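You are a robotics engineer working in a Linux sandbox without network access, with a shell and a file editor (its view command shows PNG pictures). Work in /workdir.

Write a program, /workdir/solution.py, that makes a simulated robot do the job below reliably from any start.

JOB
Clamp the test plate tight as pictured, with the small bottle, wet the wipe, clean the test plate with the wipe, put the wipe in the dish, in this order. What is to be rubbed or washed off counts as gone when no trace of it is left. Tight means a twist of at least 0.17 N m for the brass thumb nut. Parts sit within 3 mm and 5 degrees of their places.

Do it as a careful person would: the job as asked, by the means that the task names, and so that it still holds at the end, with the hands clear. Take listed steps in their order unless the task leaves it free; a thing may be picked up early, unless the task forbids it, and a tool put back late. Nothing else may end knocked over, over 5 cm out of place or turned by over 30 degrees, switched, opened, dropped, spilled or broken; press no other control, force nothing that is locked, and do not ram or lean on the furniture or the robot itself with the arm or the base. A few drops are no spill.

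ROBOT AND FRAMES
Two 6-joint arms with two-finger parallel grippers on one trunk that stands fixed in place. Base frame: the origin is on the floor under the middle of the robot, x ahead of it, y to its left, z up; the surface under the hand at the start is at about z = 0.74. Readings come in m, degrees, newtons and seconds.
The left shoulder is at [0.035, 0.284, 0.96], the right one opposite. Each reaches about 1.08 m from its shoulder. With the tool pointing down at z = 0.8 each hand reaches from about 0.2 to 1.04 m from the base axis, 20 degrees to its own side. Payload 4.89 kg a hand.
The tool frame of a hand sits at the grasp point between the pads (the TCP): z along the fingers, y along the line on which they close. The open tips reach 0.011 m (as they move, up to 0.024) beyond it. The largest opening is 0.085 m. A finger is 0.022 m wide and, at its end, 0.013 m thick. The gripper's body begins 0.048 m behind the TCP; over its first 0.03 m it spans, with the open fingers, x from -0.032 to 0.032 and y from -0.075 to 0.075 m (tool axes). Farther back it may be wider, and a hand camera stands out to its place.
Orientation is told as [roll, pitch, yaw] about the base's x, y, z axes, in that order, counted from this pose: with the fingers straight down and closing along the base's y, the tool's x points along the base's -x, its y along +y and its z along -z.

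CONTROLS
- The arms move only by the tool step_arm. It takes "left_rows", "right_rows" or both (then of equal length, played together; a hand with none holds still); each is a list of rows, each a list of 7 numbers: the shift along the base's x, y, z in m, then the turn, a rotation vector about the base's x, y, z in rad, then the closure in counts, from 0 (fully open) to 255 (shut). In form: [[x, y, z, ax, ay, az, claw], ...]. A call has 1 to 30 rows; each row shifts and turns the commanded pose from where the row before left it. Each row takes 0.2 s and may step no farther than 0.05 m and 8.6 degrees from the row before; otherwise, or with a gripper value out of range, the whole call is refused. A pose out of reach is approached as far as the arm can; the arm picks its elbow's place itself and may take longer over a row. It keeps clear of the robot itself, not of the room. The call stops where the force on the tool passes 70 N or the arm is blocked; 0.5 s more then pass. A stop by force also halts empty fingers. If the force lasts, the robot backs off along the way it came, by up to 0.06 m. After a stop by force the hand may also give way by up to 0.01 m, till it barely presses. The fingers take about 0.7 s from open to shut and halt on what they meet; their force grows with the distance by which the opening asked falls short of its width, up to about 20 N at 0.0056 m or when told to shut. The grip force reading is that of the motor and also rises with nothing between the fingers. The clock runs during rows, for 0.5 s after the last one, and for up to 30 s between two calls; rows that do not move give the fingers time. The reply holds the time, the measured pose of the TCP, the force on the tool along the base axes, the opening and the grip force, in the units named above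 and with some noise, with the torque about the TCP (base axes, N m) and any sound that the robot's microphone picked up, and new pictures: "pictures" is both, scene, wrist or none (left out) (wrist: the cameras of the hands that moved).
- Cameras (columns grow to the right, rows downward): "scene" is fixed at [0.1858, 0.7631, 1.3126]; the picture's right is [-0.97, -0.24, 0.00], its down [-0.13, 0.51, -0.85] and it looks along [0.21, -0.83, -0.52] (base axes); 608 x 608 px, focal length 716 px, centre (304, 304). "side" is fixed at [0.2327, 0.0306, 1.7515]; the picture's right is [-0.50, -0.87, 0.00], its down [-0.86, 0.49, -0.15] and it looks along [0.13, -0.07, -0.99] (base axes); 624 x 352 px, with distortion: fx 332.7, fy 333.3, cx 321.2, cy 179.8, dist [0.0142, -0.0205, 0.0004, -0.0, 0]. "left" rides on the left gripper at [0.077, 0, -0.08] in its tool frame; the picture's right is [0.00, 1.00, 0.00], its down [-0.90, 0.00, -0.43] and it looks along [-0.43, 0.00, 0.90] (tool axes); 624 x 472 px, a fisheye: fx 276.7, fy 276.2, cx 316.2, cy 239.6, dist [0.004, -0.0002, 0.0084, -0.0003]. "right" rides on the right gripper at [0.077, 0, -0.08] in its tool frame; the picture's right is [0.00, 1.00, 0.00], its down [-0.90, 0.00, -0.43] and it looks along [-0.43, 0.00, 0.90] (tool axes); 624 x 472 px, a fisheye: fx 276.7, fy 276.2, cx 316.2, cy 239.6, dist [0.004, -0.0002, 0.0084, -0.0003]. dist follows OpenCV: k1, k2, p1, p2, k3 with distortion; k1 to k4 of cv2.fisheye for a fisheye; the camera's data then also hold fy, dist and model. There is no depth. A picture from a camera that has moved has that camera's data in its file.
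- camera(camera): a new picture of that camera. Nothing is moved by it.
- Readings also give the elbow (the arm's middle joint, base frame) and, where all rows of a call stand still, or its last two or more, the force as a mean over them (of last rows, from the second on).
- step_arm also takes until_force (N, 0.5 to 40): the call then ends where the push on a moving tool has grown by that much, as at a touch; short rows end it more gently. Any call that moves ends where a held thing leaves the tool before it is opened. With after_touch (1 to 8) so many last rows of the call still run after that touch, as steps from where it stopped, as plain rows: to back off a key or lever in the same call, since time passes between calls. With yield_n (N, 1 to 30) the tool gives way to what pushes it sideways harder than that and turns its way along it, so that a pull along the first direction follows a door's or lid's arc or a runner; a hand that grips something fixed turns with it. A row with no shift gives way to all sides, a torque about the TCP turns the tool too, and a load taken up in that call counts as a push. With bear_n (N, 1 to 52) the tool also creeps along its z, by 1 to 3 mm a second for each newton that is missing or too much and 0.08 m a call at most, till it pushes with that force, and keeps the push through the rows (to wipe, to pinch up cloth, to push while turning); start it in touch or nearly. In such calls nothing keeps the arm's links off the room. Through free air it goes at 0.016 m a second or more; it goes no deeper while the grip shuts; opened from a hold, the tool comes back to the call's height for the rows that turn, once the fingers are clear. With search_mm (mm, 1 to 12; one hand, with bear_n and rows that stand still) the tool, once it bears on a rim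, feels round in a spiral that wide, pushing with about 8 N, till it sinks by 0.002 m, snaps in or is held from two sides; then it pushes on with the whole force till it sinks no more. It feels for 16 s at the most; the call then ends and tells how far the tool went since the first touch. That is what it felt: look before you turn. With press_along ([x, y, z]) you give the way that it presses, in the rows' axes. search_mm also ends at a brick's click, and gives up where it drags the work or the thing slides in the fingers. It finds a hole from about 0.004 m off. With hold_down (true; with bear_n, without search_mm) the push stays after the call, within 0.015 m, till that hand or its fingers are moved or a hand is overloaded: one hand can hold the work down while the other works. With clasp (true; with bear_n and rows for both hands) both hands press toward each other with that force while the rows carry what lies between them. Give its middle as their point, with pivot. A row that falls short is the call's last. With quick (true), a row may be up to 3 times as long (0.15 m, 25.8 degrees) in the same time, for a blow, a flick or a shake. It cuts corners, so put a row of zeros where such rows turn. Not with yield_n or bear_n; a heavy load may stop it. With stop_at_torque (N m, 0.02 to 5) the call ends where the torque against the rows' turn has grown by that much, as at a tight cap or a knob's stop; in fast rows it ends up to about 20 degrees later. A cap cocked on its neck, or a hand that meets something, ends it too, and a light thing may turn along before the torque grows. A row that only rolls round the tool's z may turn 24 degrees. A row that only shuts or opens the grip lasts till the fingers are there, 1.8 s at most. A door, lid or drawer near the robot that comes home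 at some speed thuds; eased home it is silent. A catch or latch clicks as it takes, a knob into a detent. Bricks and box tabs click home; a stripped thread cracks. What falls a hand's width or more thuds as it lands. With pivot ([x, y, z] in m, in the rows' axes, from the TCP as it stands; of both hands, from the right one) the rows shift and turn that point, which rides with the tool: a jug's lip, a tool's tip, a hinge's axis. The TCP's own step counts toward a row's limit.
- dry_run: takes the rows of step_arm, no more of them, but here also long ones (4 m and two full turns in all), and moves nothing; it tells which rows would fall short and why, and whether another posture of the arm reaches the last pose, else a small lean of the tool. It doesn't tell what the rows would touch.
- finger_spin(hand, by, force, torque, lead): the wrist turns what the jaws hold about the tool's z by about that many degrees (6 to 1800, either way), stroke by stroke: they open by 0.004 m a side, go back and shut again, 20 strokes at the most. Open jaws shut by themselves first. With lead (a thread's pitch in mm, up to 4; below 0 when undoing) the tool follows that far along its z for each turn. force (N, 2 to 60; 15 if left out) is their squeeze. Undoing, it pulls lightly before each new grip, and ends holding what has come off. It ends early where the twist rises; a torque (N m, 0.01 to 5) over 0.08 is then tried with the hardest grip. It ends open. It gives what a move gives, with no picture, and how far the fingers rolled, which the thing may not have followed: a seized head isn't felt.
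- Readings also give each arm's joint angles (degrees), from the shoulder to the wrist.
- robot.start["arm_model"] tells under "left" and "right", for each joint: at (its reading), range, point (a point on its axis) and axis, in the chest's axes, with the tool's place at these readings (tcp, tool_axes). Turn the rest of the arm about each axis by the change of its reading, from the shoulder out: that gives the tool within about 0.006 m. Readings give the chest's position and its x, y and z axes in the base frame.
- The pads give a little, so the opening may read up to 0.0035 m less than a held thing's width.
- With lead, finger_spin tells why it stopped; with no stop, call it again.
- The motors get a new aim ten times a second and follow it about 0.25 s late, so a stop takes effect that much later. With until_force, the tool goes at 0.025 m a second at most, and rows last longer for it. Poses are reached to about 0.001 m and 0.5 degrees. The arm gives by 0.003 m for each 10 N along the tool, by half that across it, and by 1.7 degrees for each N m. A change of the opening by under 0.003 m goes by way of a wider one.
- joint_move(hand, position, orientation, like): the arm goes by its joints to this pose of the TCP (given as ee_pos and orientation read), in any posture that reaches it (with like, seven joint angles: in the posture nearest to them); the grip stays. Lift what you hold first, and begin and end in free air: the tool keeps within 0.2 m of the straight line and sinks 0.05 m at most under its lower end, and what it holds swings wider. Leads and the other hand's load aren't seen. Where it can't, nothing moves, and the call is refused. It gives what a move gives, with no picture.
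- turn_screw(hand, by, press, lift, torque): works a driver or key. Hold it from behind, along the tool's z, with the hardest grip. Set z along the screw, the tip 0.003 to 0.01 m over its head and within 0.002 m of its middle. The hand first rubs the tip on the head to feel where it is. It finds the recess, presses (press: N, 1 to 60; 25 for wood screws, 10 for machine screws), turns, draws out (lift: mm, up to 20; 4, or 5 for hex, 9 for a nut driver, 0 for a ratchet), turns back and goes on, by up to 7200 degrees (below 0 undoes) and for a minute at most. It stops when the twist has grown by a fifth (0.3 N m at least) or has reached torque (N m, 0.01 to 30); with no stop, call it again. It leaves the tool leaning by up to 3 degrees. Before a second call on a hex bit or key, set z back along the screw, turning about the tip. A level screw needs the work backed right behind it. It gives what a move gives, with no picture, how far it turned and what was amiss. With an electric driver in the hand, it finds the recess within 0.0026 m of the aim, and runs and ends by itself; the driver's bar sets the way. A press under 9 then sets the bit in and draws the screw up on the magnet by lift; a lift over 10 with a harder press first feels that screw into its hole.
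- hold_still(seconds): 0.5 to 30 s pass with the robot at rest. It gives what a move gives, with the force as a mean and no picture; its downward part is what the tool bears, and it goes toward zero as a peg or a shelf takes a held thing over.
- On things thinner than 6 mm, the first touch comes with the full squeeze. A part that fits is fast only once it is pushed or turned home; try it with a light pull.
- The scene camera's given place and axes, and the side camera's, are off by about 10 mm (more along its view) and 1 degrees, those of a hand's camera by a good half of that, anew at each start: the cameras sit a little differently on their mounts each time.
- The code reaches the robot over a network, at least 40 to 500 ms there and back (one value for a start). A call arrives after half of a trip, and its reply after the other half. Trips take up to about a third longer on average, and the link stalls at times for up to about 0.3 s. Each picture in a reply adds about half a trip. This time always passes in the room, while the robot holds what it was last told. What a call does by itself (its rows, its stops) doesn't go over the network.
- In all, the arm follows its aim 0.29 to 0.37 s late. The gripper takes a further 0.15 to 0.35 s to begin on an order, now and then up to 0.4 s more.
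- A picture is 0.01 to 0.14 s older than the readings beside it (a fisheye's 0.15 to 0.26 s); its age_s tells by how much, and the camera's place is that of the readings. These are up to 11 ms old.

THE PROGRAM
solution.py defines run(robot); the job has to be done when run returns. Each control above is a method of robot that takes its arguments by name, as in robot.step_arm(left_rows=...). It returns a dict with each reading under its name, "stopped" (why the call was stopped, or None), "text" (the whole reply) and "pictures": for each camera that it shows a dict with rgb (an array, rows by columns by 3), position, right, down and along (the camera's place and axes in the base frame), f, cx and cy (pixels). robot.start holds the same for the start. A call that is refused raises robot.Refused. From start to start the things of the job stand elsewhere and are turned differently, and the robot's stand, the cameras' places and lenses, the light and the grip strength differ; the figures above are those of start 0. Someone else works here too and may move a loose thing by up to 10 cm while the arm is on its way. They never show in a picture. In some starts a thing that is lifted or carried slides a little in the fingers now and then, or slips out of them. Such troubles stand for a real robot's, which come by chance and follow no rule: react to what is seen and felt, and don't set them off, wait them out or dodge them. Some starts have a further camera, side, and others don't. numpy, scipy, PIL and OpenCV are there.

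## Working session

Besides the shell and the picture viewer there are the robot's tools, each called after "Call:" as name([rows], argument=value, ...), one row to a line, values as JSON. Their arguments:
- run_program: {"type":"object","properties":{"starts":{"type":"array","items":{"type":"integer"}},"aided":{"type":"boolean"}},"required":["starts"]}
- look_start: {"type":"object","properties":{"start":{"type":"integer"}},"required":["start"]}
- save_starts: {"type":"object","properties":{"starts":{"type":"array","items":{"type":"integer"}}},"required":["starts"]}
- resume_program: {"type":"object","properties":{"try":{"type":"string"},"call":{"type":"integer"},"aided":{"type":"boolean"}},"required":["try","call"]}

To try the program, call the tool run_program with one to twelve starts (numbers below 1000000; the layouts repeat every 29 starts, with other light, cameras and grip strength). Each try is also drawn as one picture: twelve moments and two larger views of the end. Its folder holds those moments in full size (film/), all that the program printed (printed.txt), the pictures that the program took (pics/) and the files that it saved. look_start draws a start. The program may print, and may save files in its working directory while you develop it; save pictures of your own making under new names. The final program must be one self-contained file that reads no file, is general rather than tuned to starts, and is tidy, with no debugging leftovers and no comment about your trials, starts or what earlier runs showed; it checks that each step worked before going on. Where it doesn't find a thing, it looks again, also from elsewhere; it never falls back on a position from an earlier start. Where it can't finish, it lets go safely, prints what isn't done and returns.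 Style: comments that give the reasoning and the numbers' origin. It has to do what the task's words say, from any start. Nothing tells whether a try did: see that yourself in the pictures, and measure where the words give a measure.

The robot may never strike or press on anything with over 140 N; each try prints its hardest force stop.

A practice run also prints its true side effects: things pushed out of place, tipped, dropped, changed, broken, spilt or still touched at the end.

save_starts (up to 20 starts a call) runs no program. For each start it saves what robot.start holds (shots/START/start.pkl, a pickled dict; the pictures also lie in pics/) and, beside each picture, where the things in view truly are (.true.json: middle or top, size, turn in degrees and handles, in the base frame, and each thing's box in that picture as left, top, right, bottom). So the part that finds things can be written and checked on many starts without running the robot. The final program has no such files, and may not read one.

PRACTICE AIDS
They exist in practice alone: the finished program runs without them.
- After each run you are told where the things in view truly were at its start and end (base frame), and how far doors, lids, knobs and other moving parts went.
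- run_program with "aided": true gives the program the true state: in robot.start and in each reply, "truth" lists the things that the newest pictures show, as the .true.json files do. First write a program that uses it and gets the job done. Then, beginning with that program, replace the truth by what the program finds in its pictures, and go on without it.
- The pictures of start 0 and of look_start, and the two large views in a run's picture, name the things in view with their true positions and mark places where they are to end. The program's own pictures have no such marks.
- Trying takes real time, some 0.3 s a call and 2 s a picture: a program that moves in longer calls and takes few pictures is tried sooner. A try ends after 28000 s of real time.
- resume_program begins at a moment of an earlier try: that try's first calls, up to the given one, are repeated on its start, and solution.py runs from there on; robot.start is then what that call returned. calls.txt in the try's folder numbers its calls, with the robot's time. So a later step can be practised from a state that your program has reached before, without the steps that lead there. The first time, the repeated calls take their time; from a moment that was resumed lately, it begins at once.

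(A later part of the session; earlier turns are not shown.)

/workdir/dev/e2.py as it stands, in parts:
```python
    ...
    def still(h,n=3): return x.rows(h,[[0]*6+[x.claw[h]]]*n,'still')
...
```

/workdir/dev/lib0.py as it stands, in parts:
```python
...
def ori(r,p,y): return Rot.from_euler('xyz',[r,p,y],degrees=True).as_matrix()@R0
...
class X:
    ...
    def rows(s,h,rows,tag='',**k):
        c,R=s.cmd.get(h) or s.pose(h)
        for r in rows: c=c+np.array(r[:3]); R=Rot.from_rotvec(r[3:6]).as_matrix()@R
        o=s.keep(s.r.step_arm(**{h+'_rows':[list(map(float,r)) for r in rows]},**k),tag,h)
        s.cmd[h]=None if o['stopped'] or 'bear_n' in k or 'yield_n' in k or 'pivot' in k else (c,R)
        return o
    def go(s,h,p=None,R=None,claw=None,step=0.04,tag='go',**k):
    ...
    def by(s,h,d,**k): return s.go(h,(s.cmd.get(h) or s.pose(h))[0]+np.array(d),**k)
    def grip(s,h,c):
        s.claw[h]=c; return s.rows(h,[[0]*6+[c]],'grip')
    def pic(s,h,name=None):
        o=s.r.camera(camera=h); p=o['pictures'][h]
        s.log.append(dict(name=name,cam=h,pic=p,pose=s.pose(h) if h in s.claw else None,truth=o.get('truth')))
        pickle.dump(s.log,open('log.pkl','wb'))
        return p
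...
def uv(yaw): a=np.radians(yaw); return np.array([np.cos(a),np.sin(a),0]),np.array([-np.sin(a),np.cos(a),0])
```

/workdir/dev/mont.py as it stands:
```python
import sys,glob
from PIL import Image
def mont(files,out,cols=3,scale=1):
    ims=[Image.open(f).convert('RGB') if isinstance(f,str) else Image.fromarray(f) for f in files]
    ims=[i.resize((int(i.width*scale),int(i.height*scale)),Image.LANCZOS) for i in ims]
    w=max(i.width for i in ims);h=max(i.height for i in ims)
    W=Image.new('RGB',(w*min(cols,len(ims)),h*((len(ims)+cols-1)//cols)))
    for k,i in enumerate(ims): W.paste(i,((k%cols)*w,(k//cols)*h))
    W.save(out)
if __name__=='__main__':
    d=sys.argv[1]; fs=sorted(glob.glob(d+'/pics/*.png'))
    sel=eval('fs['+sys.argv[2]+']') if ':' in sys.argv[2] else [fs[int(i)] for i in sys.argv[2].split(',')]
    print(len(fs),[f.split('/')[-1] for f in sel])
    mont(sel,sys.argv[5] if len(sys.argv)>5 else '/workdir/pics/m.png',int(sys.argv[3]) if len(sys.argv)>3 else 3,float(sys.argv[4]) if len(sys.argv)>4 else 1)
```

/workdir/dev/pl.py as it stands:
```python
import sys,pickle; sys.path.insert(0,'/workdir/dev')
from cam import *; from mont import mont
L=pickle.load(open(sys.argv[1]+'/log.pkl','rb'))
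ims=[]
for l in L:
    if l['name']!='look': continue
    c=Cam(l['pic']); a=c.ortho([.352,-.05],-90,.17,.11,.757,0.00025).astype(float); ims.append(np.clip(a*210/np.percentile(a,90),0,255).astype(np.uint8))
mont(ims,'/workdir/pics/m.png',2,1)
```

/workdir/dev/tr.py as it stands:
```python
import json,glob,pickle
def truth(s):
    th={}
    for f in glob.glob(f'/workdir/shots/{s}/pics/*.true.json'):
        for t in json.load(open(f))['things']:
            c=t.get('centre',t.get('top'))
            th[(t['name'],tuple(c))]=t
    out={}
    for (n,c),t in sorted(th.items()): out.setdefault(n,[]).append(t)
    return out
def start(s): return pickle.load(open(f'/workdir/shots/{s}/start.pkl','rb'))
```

View /workdir/pics/m.png

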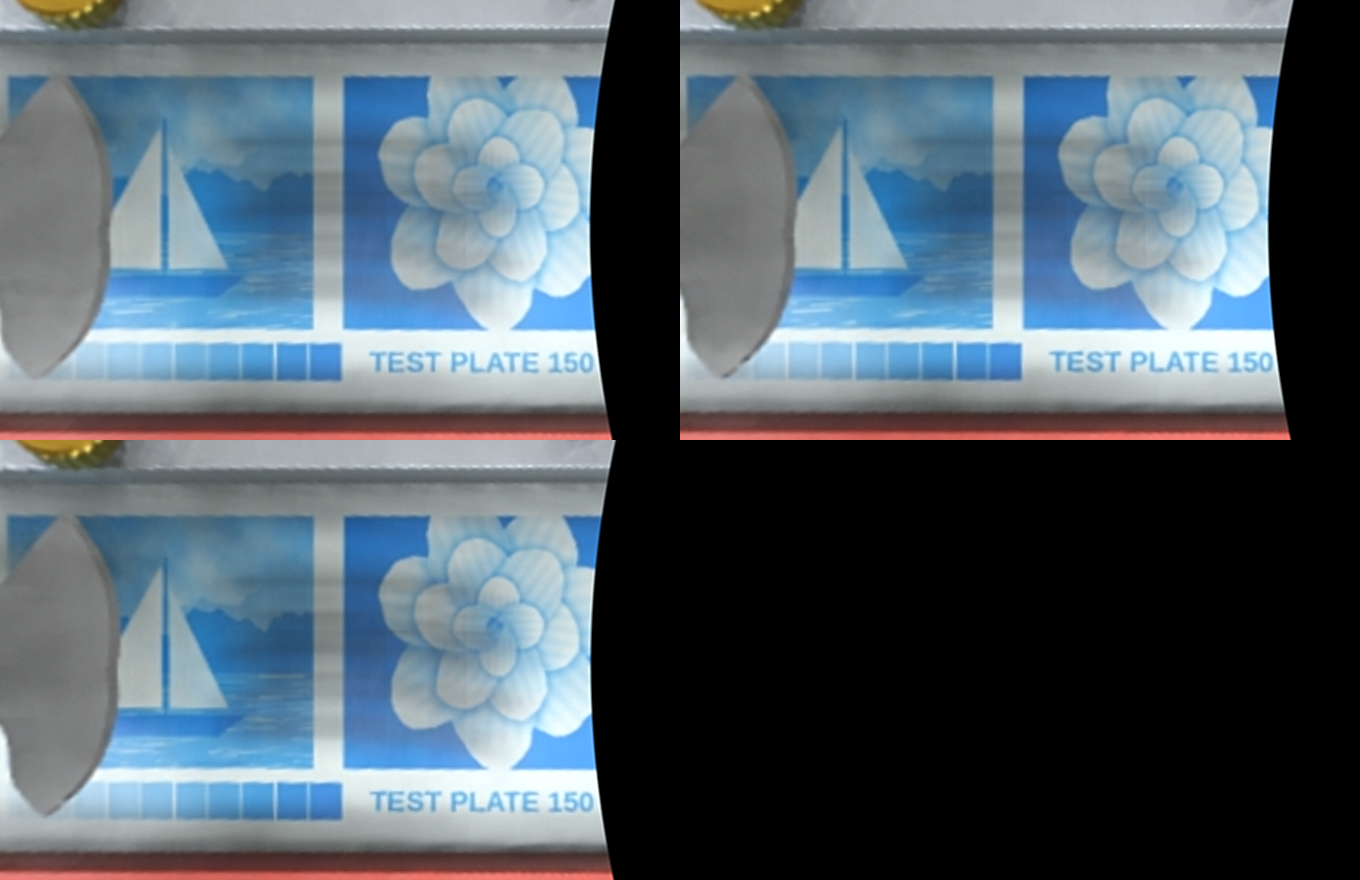

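```bash
cd /workdir; tail -2 runs/023_start3/calls.txt; cat > dev/e14.py <<'EOF'
def run(robot):
    x=X(robot); h='right'; x.claw[h]=180
    def w(): x.pic(h); t=[t for t in x.log[-1]['truth'] if t['name'] in('wipe',)]; print('   ',t[0]['centre'],t[0]['top_z'],t[0]['corners'])
    def look(): x.go(h,[.35,.03,.825],ori(0,0,90)); x.still(h); w(); x.log[-1]['name']='look'
    x.go(h,[.35,.025,.785]); x.go(h,[.35,.025,.7815]); x.grip(h,100); x.by(h,[0,0,.015]); w(); x.grip(h,255); look()
    r=lambda dx,dy,n:[[dx/n,dy/n,0,0,0,0,255]]*n
    for i in range(3):
        x.go(h,[.35,.025,.79]); x.by(h,[0,0,-.03],until_force=2,tag='down'); w()
        x.rows(h,r(0,0,2)+r(0,-.115,8)+r(0,.08,6)+r(0,-.08,6)+r(0,.115,8),'rub',bear_n=8); w()
        x.by(h,[0,0,.04]); look()
    x.pic(h)
EOF
cat dev/lib0.py dev/e14.py > solution.py
```

```text
241 469.2 s camera
242 469.4 s camera
```

Call:
resume_program(try="023_start3", call=240, aided=true)

```text
start 3: the program ran to its end; ended at 515 s after 37 calls; force stops 0; side effects: none; picture: runs/024_start3/film.png
truly, at the start (base frame, m): test plate middle [0.346, 0.209, 0.749], turned -89.0 degrees; head clamp bar middle [0.461, 0.255, 0.746], turned -92.0 degrees; tail clamp bar middle [0.523, 0.138, 0.747], turned -85.0 degrees; brass thumb nut middle [0.391, -0.246, 0.747], turned -42.0 degrees; brass thumb nut middle [0.582, 0.122, 0.747], turned -120.0 degrees; small bottle middle [0.524, -0.283, 0.813], turned -145.0 degrees; wipe middle [0.302, -0.26, 0.743]; waste top [0.559, -0.142, 0.744], turned -110.0 degrees; small bottle flip lid middle [0.542, -0.309, 0.902], turned to 130.0 degrees (shut 0.0, open 140.0); small bottle cap middle [0.524, -0.283, 0.88], turned -145.0 degrees; keeper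 cap middle [0.402, 0.59, 0.874], turned -90.0 degrees; scrap tray middle [0.402, 0.455, 0.757], turned -90.0 degrees; dish middle [0.559, -0.142, 0.751], turned -110.0 degrees; leaflet middle [0.751, 0.035, 0.873], turned -91.0 degrees; leaflet middle [0.691, 0.695, 0.873], turned -90.0 degrees; gum pipe middle [0.402, 0.695, 0.853], turned -90.0 degrees
truly, at the end (base frame, m): test plate middle [0.353, -0.05, 0.765], turned -90.0 degrees; head clamp bar middle [0.406, -0.049, 0.763], turned -90.0 degrees; tail clamp bar middle [0.289, -0.05, 0.764], turned -90.0 degrees; brass thumb nut middle [0.391, -0.246, 0.747], turned -42.0 degrees; brass thumb nut middle [0.406, 0.01, 0.777], turned -142.0 degrees; small bottle middle [0.524, -0.283, 0.813], turned -143.0 degrees; wipe middle [0.352, 0.024, 0.759]; waste top [0.559, -0.142, 0.744], turned -110.0 degrees; dish middle [0.559, -0.142, 0.751], turned -110.0 degrees; scrap tray middle [0.402, 0.455, 0.757], turned -90.0 degrees; keeper cap middle [0.402, 0.59, 0.874], turned -90.0 degrees; small bottle cap middle [0.524, -0.283, 0.88], turned -143.0 degrees; leaflet middle [0.751, 0.035, 0.873], turned -91.0 degrees; small bottle flip lid middle [0.543, -0.307, 0.902], turned to 129.9 degrees (shut 0.0, open 140.0); gum pipe middle [0.402, 0.695, 0.853], turned -90.0 degrees; steel roller middle [0.402, 0.695, 0.819], turned -90.0 degrees
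truly, parts that move: small bottle flip lid turns from 0 (shut) to 140 (open) degrees: 130 at the start, 129.9 to 130 on the way, 129.9 at the end
.02, 0.0, -0.01] op 0.0002 33.7 stop  []
    [0.35, 0.025, 0.759] 0.759 [[0.324, 0.055, 0.759], [0.32, -0.005, 0.759], [0.38, -0.004, 0.759], [0.379, 0.056, 0.759]]
down t 479.4 [0.3502, 0.0257, 0.7844] [0.0, 0.3, 89.9] F [0.3, -0.2, 1.6] T [0.01, -0.02, 0.02] op 0.0002 33.5 stop stopped in row 1 (right hand): the force on the tool changed by as much as was asked; the commanded pose now lies on the row's line, as far along as the tool got []
    [0.35, 0.025, 0.759] 0.759 [[0.324, 0.055, 0.759], [0.32, -0.005, 0.759], [0.38, -0.004, 0.759], [0.379, 0.056, 0.759]]
rub t 486.3 [0.3503, 0.0256, 0.784] [-0.1, 0.4, 89.9] F [0.6, -1.2, 8.4] T [-0.06, 0.03, 0.02] op 0.0002 33.4 stop  []
    [0.351, 0.025, 0.759] 0.76 [[0.324, 0.055, 0.759], [0.321, -0.006, 0.759], [0.38, -0.004, 0.759], [0.379, 0.056, 0.759]]
    [0.35, 0.025, 0.759] 0.759 [[0.323, 0.055, 0.759], [0.321, -0.005, 0.759], [0.38, -0.004, 0.759], [0.378, 0.056, 0.759]]
down t 491.8 [0.3498, 0.0256, 0.7847] [-0.1, -0.2, 89.9] F [-0.4, -0.5, 1.8] T [0.0, 0.03, -0.01] op 0.0002 32.9 stop stopped in row 1 (right hand): the force on the tool changed by as much as was asked; the commanded pose now lies on the row's line, as far along as the tool got []
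    [0.351, 0.025, 0.759] 0.759 [[0.324, 0.055, 0.759], [0.321, -0.005, 0.759], [0.38, -0.003, 0.759], [0.379, 0.056, 0.759]]
rub t 498.7 [0.3504, 0.0245, 0.784] [-0.2, -0.1, 89.9] F [0.3, -2.0, 7.7] T [-0.07, -0.02, 0.01] op 0.0002 32.8 stop  []
    [0.351, 0.024, 0.759] 0.76 [[0.324, 0.054, 0.759], [0.322, -0.007, 0.759], [0.381, -0.004, 0.759], [0.379, 0.055, 0.759]]
    [0.351, 0.024, 0.759] 0.76 [[0.324, 0.054, 0.759], [0.322, -0.006, 0.759], [0.381, -0.004, 0.759], [0.379, 0.055, 0.759]]
down t 504.1 [0.3493, 0.0258, 0.7847] [0.4, -0.3, 89.9] F [-0.3, 0.1, 1.6] T [-0.01, -0.01, 0.01] op 0.0002 32.9 stop stopped in row 1 (right hand): the force on the tool changed by as much as was asked; the commanded pose now lies on the row's line, as far along as the tool got []
    [0.352, 0.024, 0.759] 0.76 [[0.324, 0.054, 0.759], [0.322, -0.006, 0.759], [0.381, -0.004, 0.759], [0.379, 0.056, 0.759]]
rub t 511.0 [0.3493, 0.0256, 0.784] [0.3, -0.2, 89.9] F [-0.5, -1.1, 7.5] T [-0.06, 0.0, 0.02] op 0.0002 33.3 stop  []
    [0.352, 0.024, 0.759] 0.76 [[0.325, 0.054, 0.759], [0.322, -0.007, 0.76], [0.382, -0.004, 0.759], [0.379, 0.055, 0.759]]
    [0.352, 0.024, 0.759] 0.76 [[0.324, 0.054, 0.759], [0.322, -0.006, 0.759], [0.382, -0.004, 0.759], [0.379, 0.055, 0.759]]
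```

```bash
cd /workdir; python3 dev/mont.py runs/024_start3 -12:-3 3 0.7 pics/m2.png; python3 dev/pl.py runs/024_start3
```

```text
12 ['289_right.png', '293_right.png', '296_right.png', '298_right.png', '302_right.png', '306_right.png', '308_right.png', '312_right.png', '315_right.png']
```

View /workdir/pics/m.png

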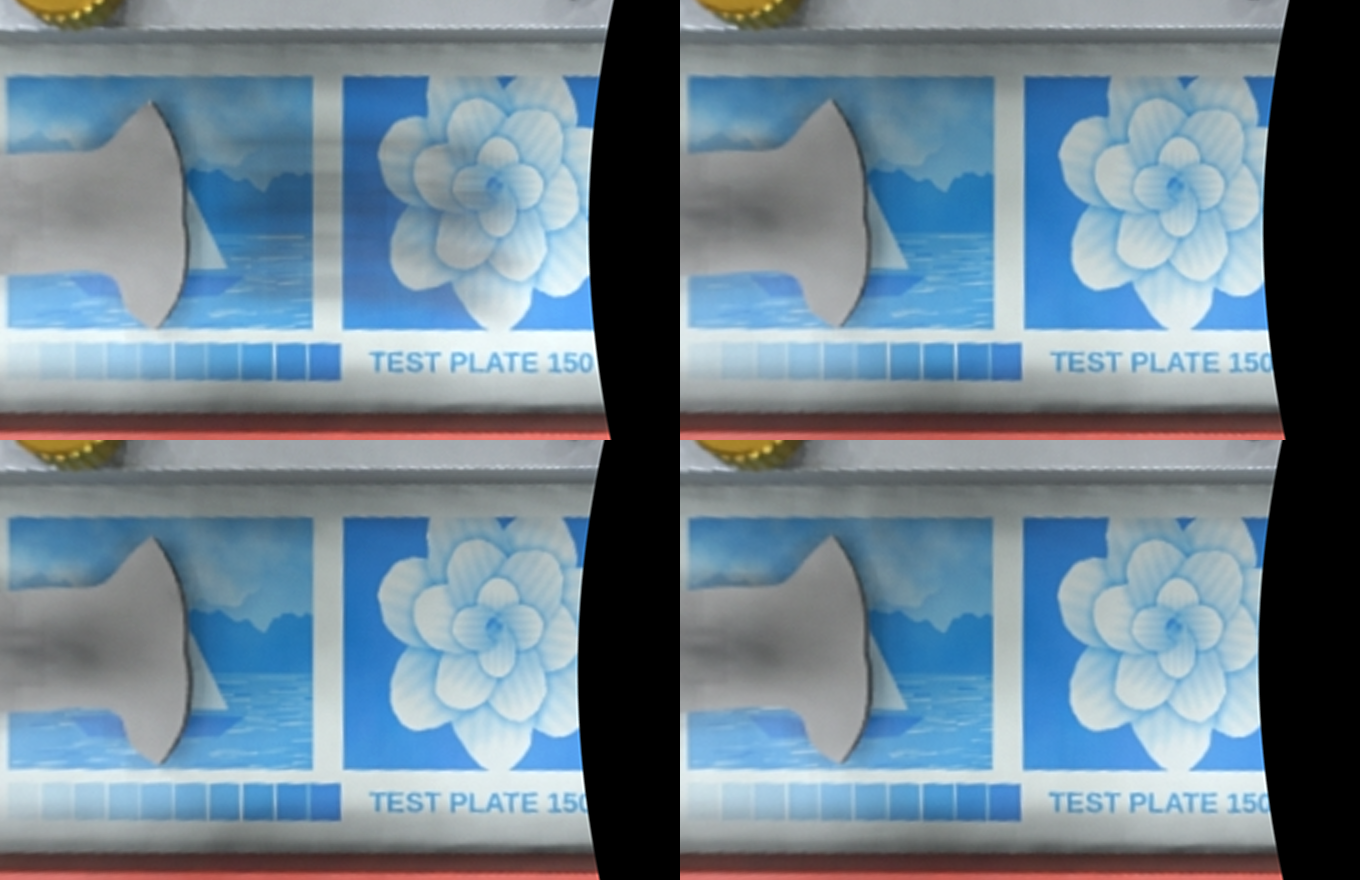

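View /workdir/pics/m2.png

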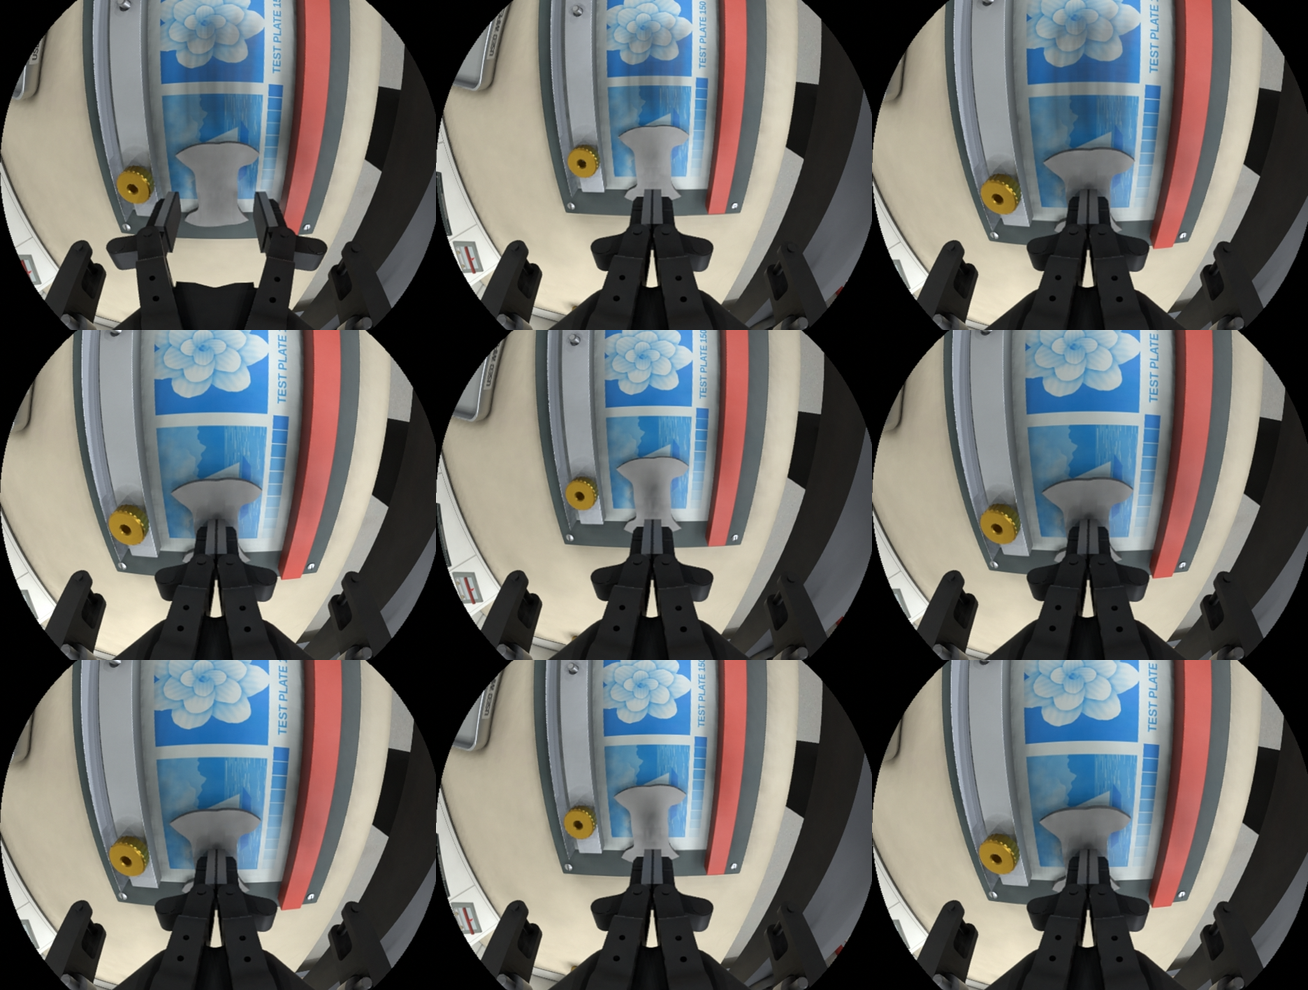

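```bash
cd /workdir; cat > dev/lay.py <<'EOF'
import sys; sys.path.insert(0,'/workdir/dev')
from tr import *; import numpy as np, cv2
from mont import mont
def base(s):
    T=truth(s); w=T['wipe'][0]; c=np.array(w['corners'])[:,:2]
    d=c[3]-c[0]; a=np.degrees(np.arctan2(d[1],d[0]))-8.3; a=(a+60)%90-60; a=round(a/45)*45
    r=np.radians(a); R=np.array([[np.cos(r),-np.sin(r)],[np.sin(r),np.cos(r)]])
    return np.array(w['centre'][:2])+R@[.05,.211],a
if __name__=='__main__':
  ims=[]
  for s in range(int(sys.argv[1]),int(sys.argv[2])):
    T=truth(s); im=np.full((340,360,3),255,np.uint8); S=340
    P=lambda p:(int(180-p[1]*S),int(340-p[0]*S))
    def box(c,sz,yaw,col,fill=1):
        r=np.radians(yaw); R=np.array([[np.cos(r),-np.sin(r)],[np.sin(r),np.cos(r)]])
        q=np.array([P(np.array(c[:2])+R@[a*sz[0]/2,b*sz[1]/2]) for a,b in((1,1),(1,-1),(-1,-1),(-1,1))]); cv2.polylines(im,[q],True,col,fill,cv2.LINE_AA)
        return R
    b,a=base(s); box(b,[.2,.27],a,(0,90,60),2)
    for n,col in (('test plate',(0,0,255)),('head clamp bar',(120,120,120)),('tail clamp bar',(255,0,0)),('dish',(0,150,150)),('leaflet',(0,0,0)),('scrap tray',(200,180,0))):
        for t in T.get(n,[]):
            R=box(t['centre'],t['size'],t['yaw'],col)
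            if n=='test plate': cv2.line(im,P(t['centre'][:2]+R@[-.1,.075]),P(t['centre'][:2]+R@[.1,.075]),col,3)
    for t in T['brass thumb nut']: cv2.circle(im,P(t['centre']),4,(220,150,0),-1)
    t=T['small bottle'][0]; cv2.circle(im,P(t['centre']),8,(200,0,200),1); r=np.radians(t['yaw']+90); cv2.line(im,P(t['centre']),P(t['centre'][:2]+.043*np.array([np.cos(r),np.sin(r)])),(200,0,200),2)
    box(T['wipe'][0]['centre'],[.075,.075],a+8,(150,150,255))
    for y in(.42,-.42): cv2.circle(im,P((.06,y)),20,(0,0,0),1)
    st=start(s)
    for h in('left','right'): cv2.drawMarker(im,P(st[h+'_ee_pos']),(0,0,0),cv2.MARKER_CROSS,6)
    cv2.putText(im,str(s)+(' S' if 'side' in st['pictures'] else ''),(5,20),0,.6,(0,0,0),2); cv2.rectangle(im,(0,0),(359,339),(0,0,0)); ims.append(im)
  mont(ims,'/workdir/pics/m.png',5,1)
EOF
python3 dev/lay.py 0 15; cp pics/m.png pics/m2.png; python3 dev/lay.py 15 29
```

```text
(no output)
```

View /workdir/pics/m2.png

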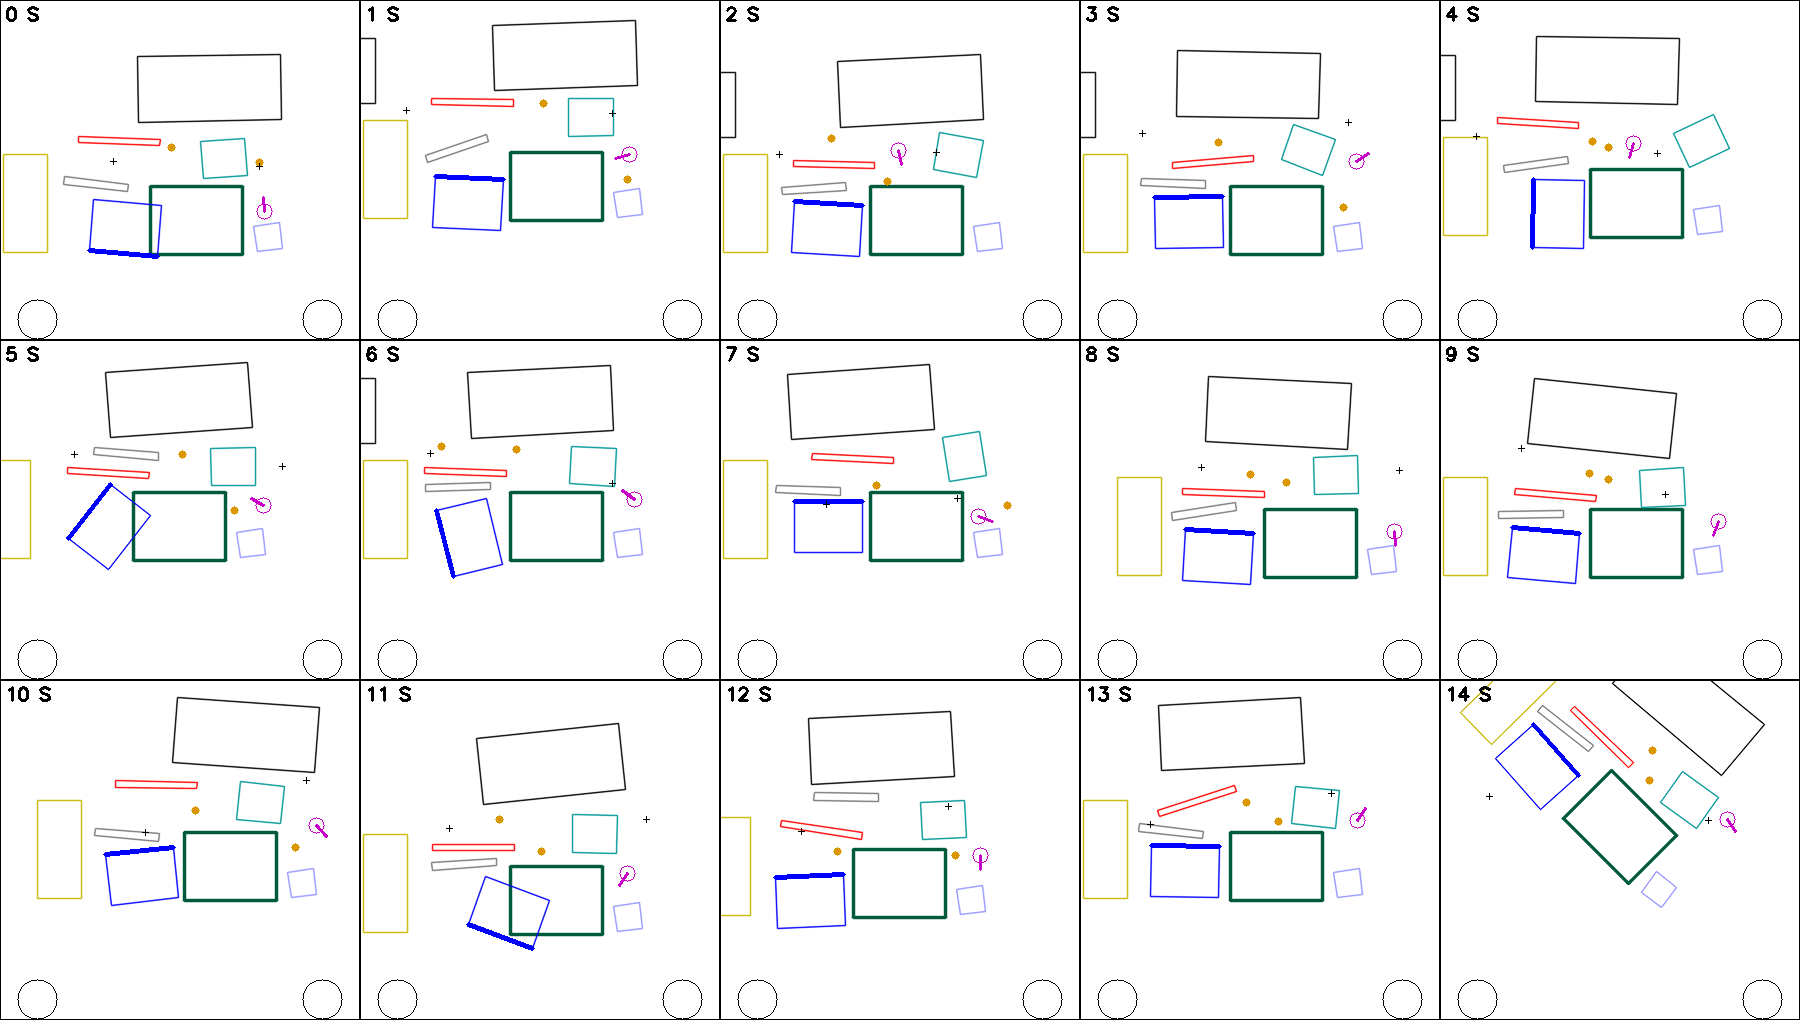

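View /workdir/pics/m.png

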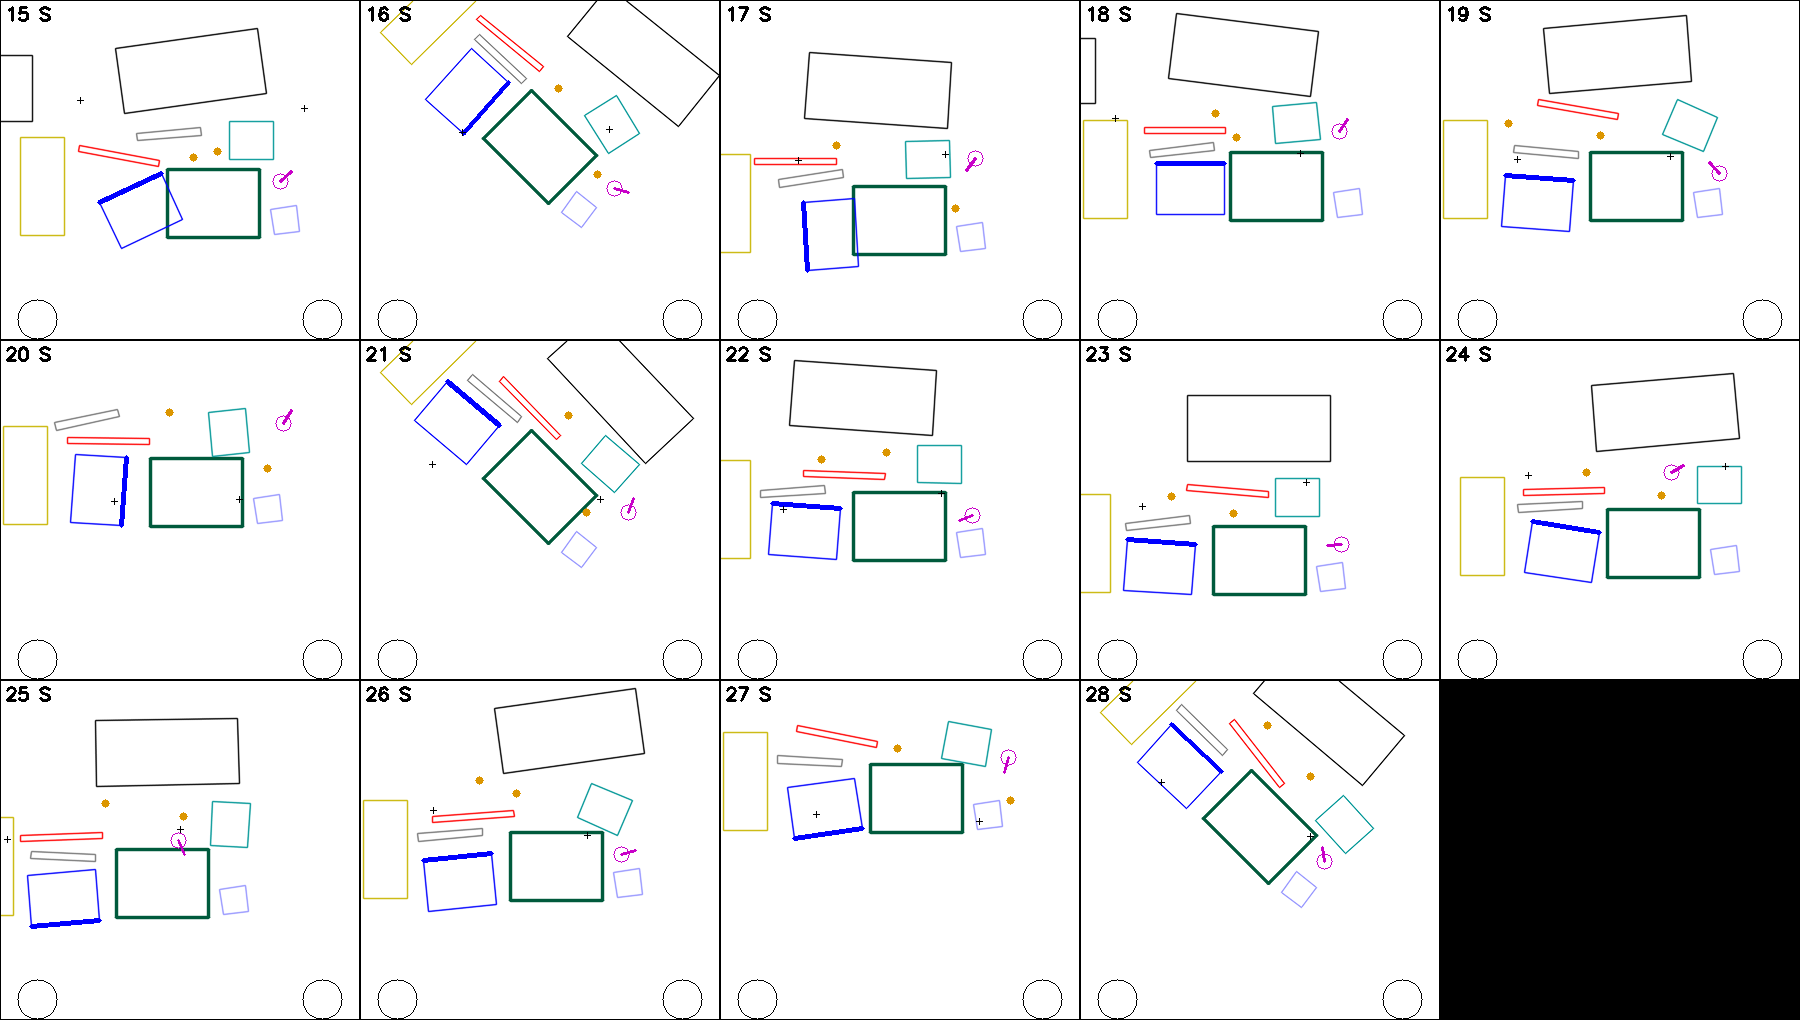

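```bash
cd /workdir; cat > dev/e15.py <<'EOF'
def run(robot):
    x=X(robot); h='left'
    def w():
        x.pic(h); t=[t for t in x.log[-1]['truth'] if t['name']=='test plate']
        print('   ',t and t[0]); return t and t[0]
    t=[t for t in robot.start['truth'] if t['name']=='test plate'][0]; print(t)
    x.go('right',[.45,-.45,1.05])
    def plan(t):
        u,v=uv(t['yaw']); p=np.array([*t['centre'][:2],0])+v*.0745
        yaw=(t['yaw']+180+180)%360-180
        if yaw>100: yaw-=180
        return p,yaw
    p,yaw=plan(t); x.go(h,p+[0,0,.9],ori(0,0,yaw/2),claw=180); x.go(h,p+[0,0,.80],ori(0,0,yaw)); x.still(h); t=w(); p,yaw=plan(t)
    x.go(h,p+[0,0,.78],ori(0,0,yaw)); x.go(h,p+[0,0,.766],until_force=4,tag='down'); x.grip(h,255); w()
    x.by(h,[0,0,.003],tag='tryup'); w(); x.by(h,[0,0,-.003],tag='dn')
    for i in range(5):
        x.by(h,[0,.025,0],step=.005,tag='slide'); w()
    x.by(h,[0,0,.05],step=.01,tag='up'); w()
EOF
cat dev/lib0.py dev/e15.py > solution.py
```

```text
(no output)
```

Call:
run_program(starts=[11,0], aided=true)

```text
start 11: the program ran to its end; ended at 25 s after 24 calls; force stops 0; side effects: none; picture: runs/025_start11/film.png
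truly, at the start (base frame, m): test plate middle [0.316, 0.091, 0.749], turned 70.0 degrees; head clamp bar middle [0.458, 0.223, 0.746], turned -86.0 degrees; tail clamp bar middle [0.507, 0.195, 0.747], turned -90.0 degrees; brass thumb nut middle [0.59, 0.119, 0.747], turned 34.0 degrees; brass thumb nut middle [0.495, -0.004, 0.747], turned -127.0 degrees; small bottle middle [0.431, -0.258, 0.813], turned 55.0 degrees; wipe middle [0.302, -0.26, 0.743]; waste top [0.547, -0.161, 0.744], turned -91.0 degrees; small bottle cap middle [0.431, -0.258, 0.88], turned 55.0 degrees; small bottle flip lid middle [0.406, -0.241, 0.902], turned to 130.0 degrees (shut 0.0, open 140.0); scrap tray middle [0.402, 0.455, 0.757], turned -90.0 degrees; dish middle [0.547, -0.161, 0.751], turned -91.0 degrees; keeper cap middle [0.402, 0.59, 0.874], turned -90.0 degrees; leaflet middle [0.753, -0.033, 0.873], turned -84.0 degrees
truly, at the end (base frame, m): test plate middle [0.311, 0.097, 0.749], turned 72.0 degrees; head clamp bar middle [0.458, 0.223, 0.746], turned -86.0 degrees; tail clamp bar middle [0.507, 0.195, 0.747], turned -90.0 degrees; brass thumb nut middle [0.59, 0.119, 0.747], turned 34.0 degrees; brass thumb nut middle [0.495, -0.004, 0.747], turned -127.0 degrees; small bottle middle [0.431, -0.258, 0.813], turned 55.0 degrees; wipe middle [0.302, -0.26, 0.743]; waste top [0.547, -0.161, 0.744], turned -91.0 degrees; small bottle cap middle [0.431, -0.258, 0.88], turned 55.0 degrees; small bottle flip lid middle [0.406, -0.241, 0.902], turned to 130.0 degrees (shut 0.0, open 140.0); scrap tray middle [0.402, 0.455, 0.757], turned -90.0 degrees; dish middle [0.547, -0.161, 0.751], turned -91.0 degrees; keeper cap middle [0.402, 0.59, 0.874], turned -90.0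 degrees
truly, parts that move: small bottle flip lid turns from 0 (shut) to 140 (open) degrees: 130 at the start, 130 to 130 on the way, 130 at the end
st plate', 'centre': [0.316, 0.091, 0.749], 'size': [0.2, 0.15, 0.018], 'yaw': 70.0, 'tilt': 0, 'foot_top_z': [0.739, 0.758]}
tryup t 12.9 [0.2455, 0.1168, 0.7665] [-0.1, 0.1, -110.1] F [-0.7, -2.8, -8.9] T [-0.21, 0.09, 0.0] op 0.0011 32.2 stop  []
    {'name': 'test plate', 'centre': [0.315, 0.091, 0.749], 'size': [0.2, 0.15, 0.018], 'yaw': 70.0, 'tilt': 0, 'foot_top_z': [0.739, 0.758]}
dn t 14.1 [0.2455, 0.1169, 0.7665] [-0.2, 0.1, -110.1] F [-3.8, 3.4, 2.5] T [-0.3, 0.2, -0.02] op 0.0011 32.4 stop  []
slide t 16.0 [0.2498, 0.1306, 0.7681] [1.1, -1.7, -110.2] F [6.4, -37.5, 0.0] T [-0.76, 0.05, -0.01] op 0.0011 32.5 stop  []
    {'name': 'test plate', 'centre': [0.315, 0.091, 0.749], 'size': [0.2, 0.15, 0.018], 'yaw': 70.0, 'tilt': 0, 'foot_top_z': [0.739, 0.758]}
slide t 18.0 [0.2568, 0.152, 0.7706] [2.2, -1.6, -110.2] F [25.9, -44.0, -4.4] T [-0.72, -0.35, -0.05] op 0.0011 32.8 stop  []
    {'name': 'test plate', 'centre': [0.315, 0.092, 0.749], 'size': [0.2, 0.15, 0.018], 'yaw': 70.0, 'tilt': 0, 'foot_top_z': [0.739, 0.758]}
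slide t 20.0 [0.2631, 0.1757, 0.7726] [3.4, -1.8, -110.1] F [40.2, -51.0, -0.7] T [-0.88, -0.67, 0.06] op 0.0011 32.9 stop  []
    {'name': 'test plate', 'centre': [0.314, 0.094, 0.749], 'size': [0.2, 0.15, 0.018], 'yaw': 70.0, 'tilt': 0, 'foot_top_z': [0.739, 0.758]}
slide t 21.6 [0.2638, 0.1861, 0.773] [3.6, -1.6, -109.6] F [41.3, -48.7, 1.1] T [-0.91, -0.66, 0.3] op 0.0011 32.5 stop  ["left hand out of reach, approached as far as the arm can: row 3 (row 3: the arm would meet the robot's body; short by 0.005 m and 0.0 degrees)"]
    {'name': 'test plate', 'centre': [0.313, 0.095, 0.749], 'size': [0.2, 0.15, 0.018], 'yaw': 71.0, 'tilt': 0, 'foot_top_z': [0.739, 0.758]}
slide t 22.8 [0.2624, 0.1875, 0.7729] [3.3, -1.5, -109.4] F [39.8, -45.7, 0.8] T [-0.88, -0.67, 0.39] op 0.0009 32.3 stop  ["left hand out of reach, approached as far as the arm can: row 1 (row 1: the arm would meet the robot's body; short by 0.005 m and 0.0 degrees)"]
    {'name': 'test plate', 'centre': [0.312, 0.096, 0.749], 'size': [0.2, 0.15, 0.018], 'yaw': 72.0, 'tilt': 0, 'foot_top_z': [0.739, 0.758]}
up t 24.5 [0.2479, 0.1987, 0.7878] [1.2, -0.2, -109.7] F [-0.4, -0.6, 0.6] T [0.04, 0.04, -0.03] op 0.0 32.2 stop stopped in row 5 (left hand): the held thing left the tool; the commanded pose is now the measured one []
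    {'name': 'test plate', 'centre': [0.311, 0.097, 0.749], 'size': [0.2, 0.15, 0.018], 'yaw': 72.0, 'tilt': 0, 'foot_top_z': [0.739, 0.758]}

start 0: the program ran to its end; ended at 28 s after 24 calls; force stops 0; side effects: none; picture: runs/025_start0/film.png
truly, at the start (base frame, m): test plate middle [0.33, 0.16, 0.749], turned 85.0 degrees; head clamp bar middle [0.458, 0.247, 0.746], turned 83.0 degrees; tail clamp bar middle [0.585, 0.179, 0.747], turned 88.0 degrees; brass thumb nut middle [0.523, -0.235, 0.747], turned -43.0 degrees; brass thumb nut middle [0.567, 0.025, 0.747], turned -173.0 degrees; small bottle middle [0.377, -0.248, 0.813], turned -88.0 degrees; wipe middle [0.302, -0.26, 0.743]; waste top [0.534, -0.129, 0.744], turned -86.0 degrees; small bottle flip lid middle [0.408, -0.247, 0.902], turned to 130.0 degrees (shut 0.0, open 140.0); small bottle cap middle [0.377, -0.248, 0.88], turned -88.0 degrees; dish middle [0.534, -0.129, 0.751], turned -86.0 degrees; leaflet middle [0.74, -0.086, 0.873], turned -89.0 degrees; scrap tray middle [0.402, 0.455, 0.757], turned -90.0 degrees
truly, at the end (base frame, m): test plate middle [0.329, 0.162, 0.749], turned 86.0 degrees; head clamp bar middle [0.458, 0.247, 0.746], turned 83.0 degrees; tail clamp bar middle [0.585, 0.179, 0.747], turned 88.0 degrees; brass thumb nut middle [0.523, -0.235, 0.747], turned -43.0 degrees; brass thumb nut middle [0.567, 0.025, 0.747], turned -173.0 degrees; small bottle middle [0.377, -0.248, 0.813], turned -88.0 degrees; wipe middle [0.302, -0.26, 0.743]; waste top [0.534, -0.129, 0.744], turned -86.0 degrees; small bottle flip lid middle [0.408, -0.247, 0.902], turned to 130.0 degrees (shut 0.0, open 140.0); small bottle cap middle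 [0.377, -0.248, 0.88], turned -88.0 degrees; scrap tray middle [0.402, 0.455, 0.757], turned -90.0 degrees; keeper cap middle [0.402, 0.59, 0.874], turned -90.0 degrees; dish middle [0.534, -0.129, 0.751], turned -86.0 degrees
truly, parts that move: small bottle flip lid turns from 0 (shut) to 140 (open) degrees: 130 at the start, 130 to 130 on the way, 130 at the end
'test plate', 'centre': [0.33, 0.16, 0.749], 'size': [0.2, 0.15, 0.018], 'yaw': 85.0, 'tilt': 0, 'foot_top_z': [0.739, 0.758]}
dn t 15.8 [0.2556, 0.1664, 0.7651] [0.0, -0.3, -94.9] F [0.4, 0.0, -0.8] T [-0.08, 0.04, 0.01] op 0.0006 12.4 stop  []
slide t 17.8 [0.2577, 0.189, 0.7664] [0.3, -0.8, -94.9] F [0.9, -11.2, 0.0] T [-0.23, 0.06, 0.03] op 0.0006 12.3 stop  []
    {'name': 'test plate', 'centre': [0.33, 0.16, 0.749], 'size': [0.2, 0.15, 0.018], 'yaw': 85.0, 'tilt': 0, 'foot_top_z': [0.74, 0.758]}
slide t 20.1 [0.2588, 0.2061, 0.7664] [0.5, -0.8, -94.9] F [7.2, -12.8, -0.6] T [-0.24, -0.06, 0.0] op 0.0006 12.7 stop  ["left hand out of reach, approached as far as the arm can: row 5 (row 5: the arm would meet the robot's body; short by 0.006 m and 0.0 degrees)"]
    {'name': 'test plate', 'centre': [0.33, 0.161, 0.749], 'size': [0.2, 0.15, 0.018], 'yaw': 85.0, 'tilt': 0, 'foot_top_z': [0.74, 0.758]}
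slide t 21.7 [0.2584, 0.2064, 0.7664] [0.5, -0.7, -94.9] F [5.2, -12.2, -0.3] T [-0.16, -0.09, 0.06] op 0.0006 12.4 stop  ["left hand out of reach, approached as far as the arm can: row 1 (row 1: the arm would meet the robot's body; short by 0.005 m and 0.0 degrees)"]
    {'name': 'test plate', 'centre': [0.33, 0.161, 0.749], 'size': [0.2, 0.15, 0.018], 'yaw': 85.0, 'tilt': 0, 'foot_top_z': [0.74, 0.758]}
slide t 23.2 [0.2579, 0.2064, 0.7663] [0.4, -0.7, -94.8] F [4.4, -10.8, -0.5] T [-0.2, -0.05, 0.06] op 0.0006 12.4 stop  ["left hand out of reach, approached as far as the arm can: row 1 (row 1: the arm would meet the robot's body; short by 0.004 m and 0.0 degrees)"]
    {'name': 'test plate', 'centre': [0.329, 0.161, 0.749], 'size': [0.2, 0.15, 0.018], 'yaw': 85.0, 'tilt': 0, 'foot_top_z': [0.74, 0.758]}
slide t 24.8 [0.2577, 0.2066, 0.7663] [0.4, -0.7, -94.8] F [4.2, -10.6, -0.3] T [-0.26, -0.06, 0.1] op 0.0006 12.6 stop  ["left hand out of reach, approached as far as the arm can: row 1 (row 1: the arm would meet the robot's body; short by 0.004 m and 0.0 degrees)"]
    {'name': 'test plate', 'centre': [0.329, 0.162, 0.749], 'size': [0.2, 0.15, 0.018], 'yaw': 86.0, 'tilt': 0, 'foot_top_z': [0.74, 0.758]}
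up t 27.1 [0.256, 0.2102, 0.793] [0.1, -0.1, -94.8] F [-0.6, 0.0, -0.2] T [-0.02, 0.04, 0.01] op 0.0 15.7 stop stopped in row 6 (left hand): the held thing left the tool; the commanded pose is now the measured one []
    {'name': 'test plate', 'centre': [0.329, 0.162, 0.749], 'size': [0.2, 0.15, 0.018], 'yaw': 86.0, 'tilt': 0, 'foot_top_z': [0.74, 0.758]}
```

```bash
cd /workdir; cat > dev/e15.py <<'EOF'
def run(robot):
    x=X(robot); h='left'
    def w():
        x.pic(h); t=[t for t in x.log[-1]['truth'] if t['name']=='test plate']
        print('   ',t and (t[0]['centre'],t[0]['yaw'],t[0]['foot_top_z'])); return t and t[0]
    t=[t for t in robot.start['truth'] if t['name']=='test plate'][0]; print(t)
    x.go('right',[.45,-.45,1.05])
    p=np.array([.345,.115,0])
    x.go(h,p+[0,0,.9],ori(0,0,45),claw=255); x.go(h,p+[0,0,.775],ori(0,0,90)); x.by(h,[0,0,-.02],until_force=4,tag='down')
    for bn in (20,20,40,40,40,50,50,50):
        x.rows(h,[[0,.0003,0,0,0,0,255]]*30,'drag%d'%bn,bear_n=bn,hold_down=True); w()
    x.by(h,[0,0,.05],step=.01,tag='up'); w()
EOF
cat dev/lib0.py dev/e15.py > solution.py
```

```text
(no output)
```

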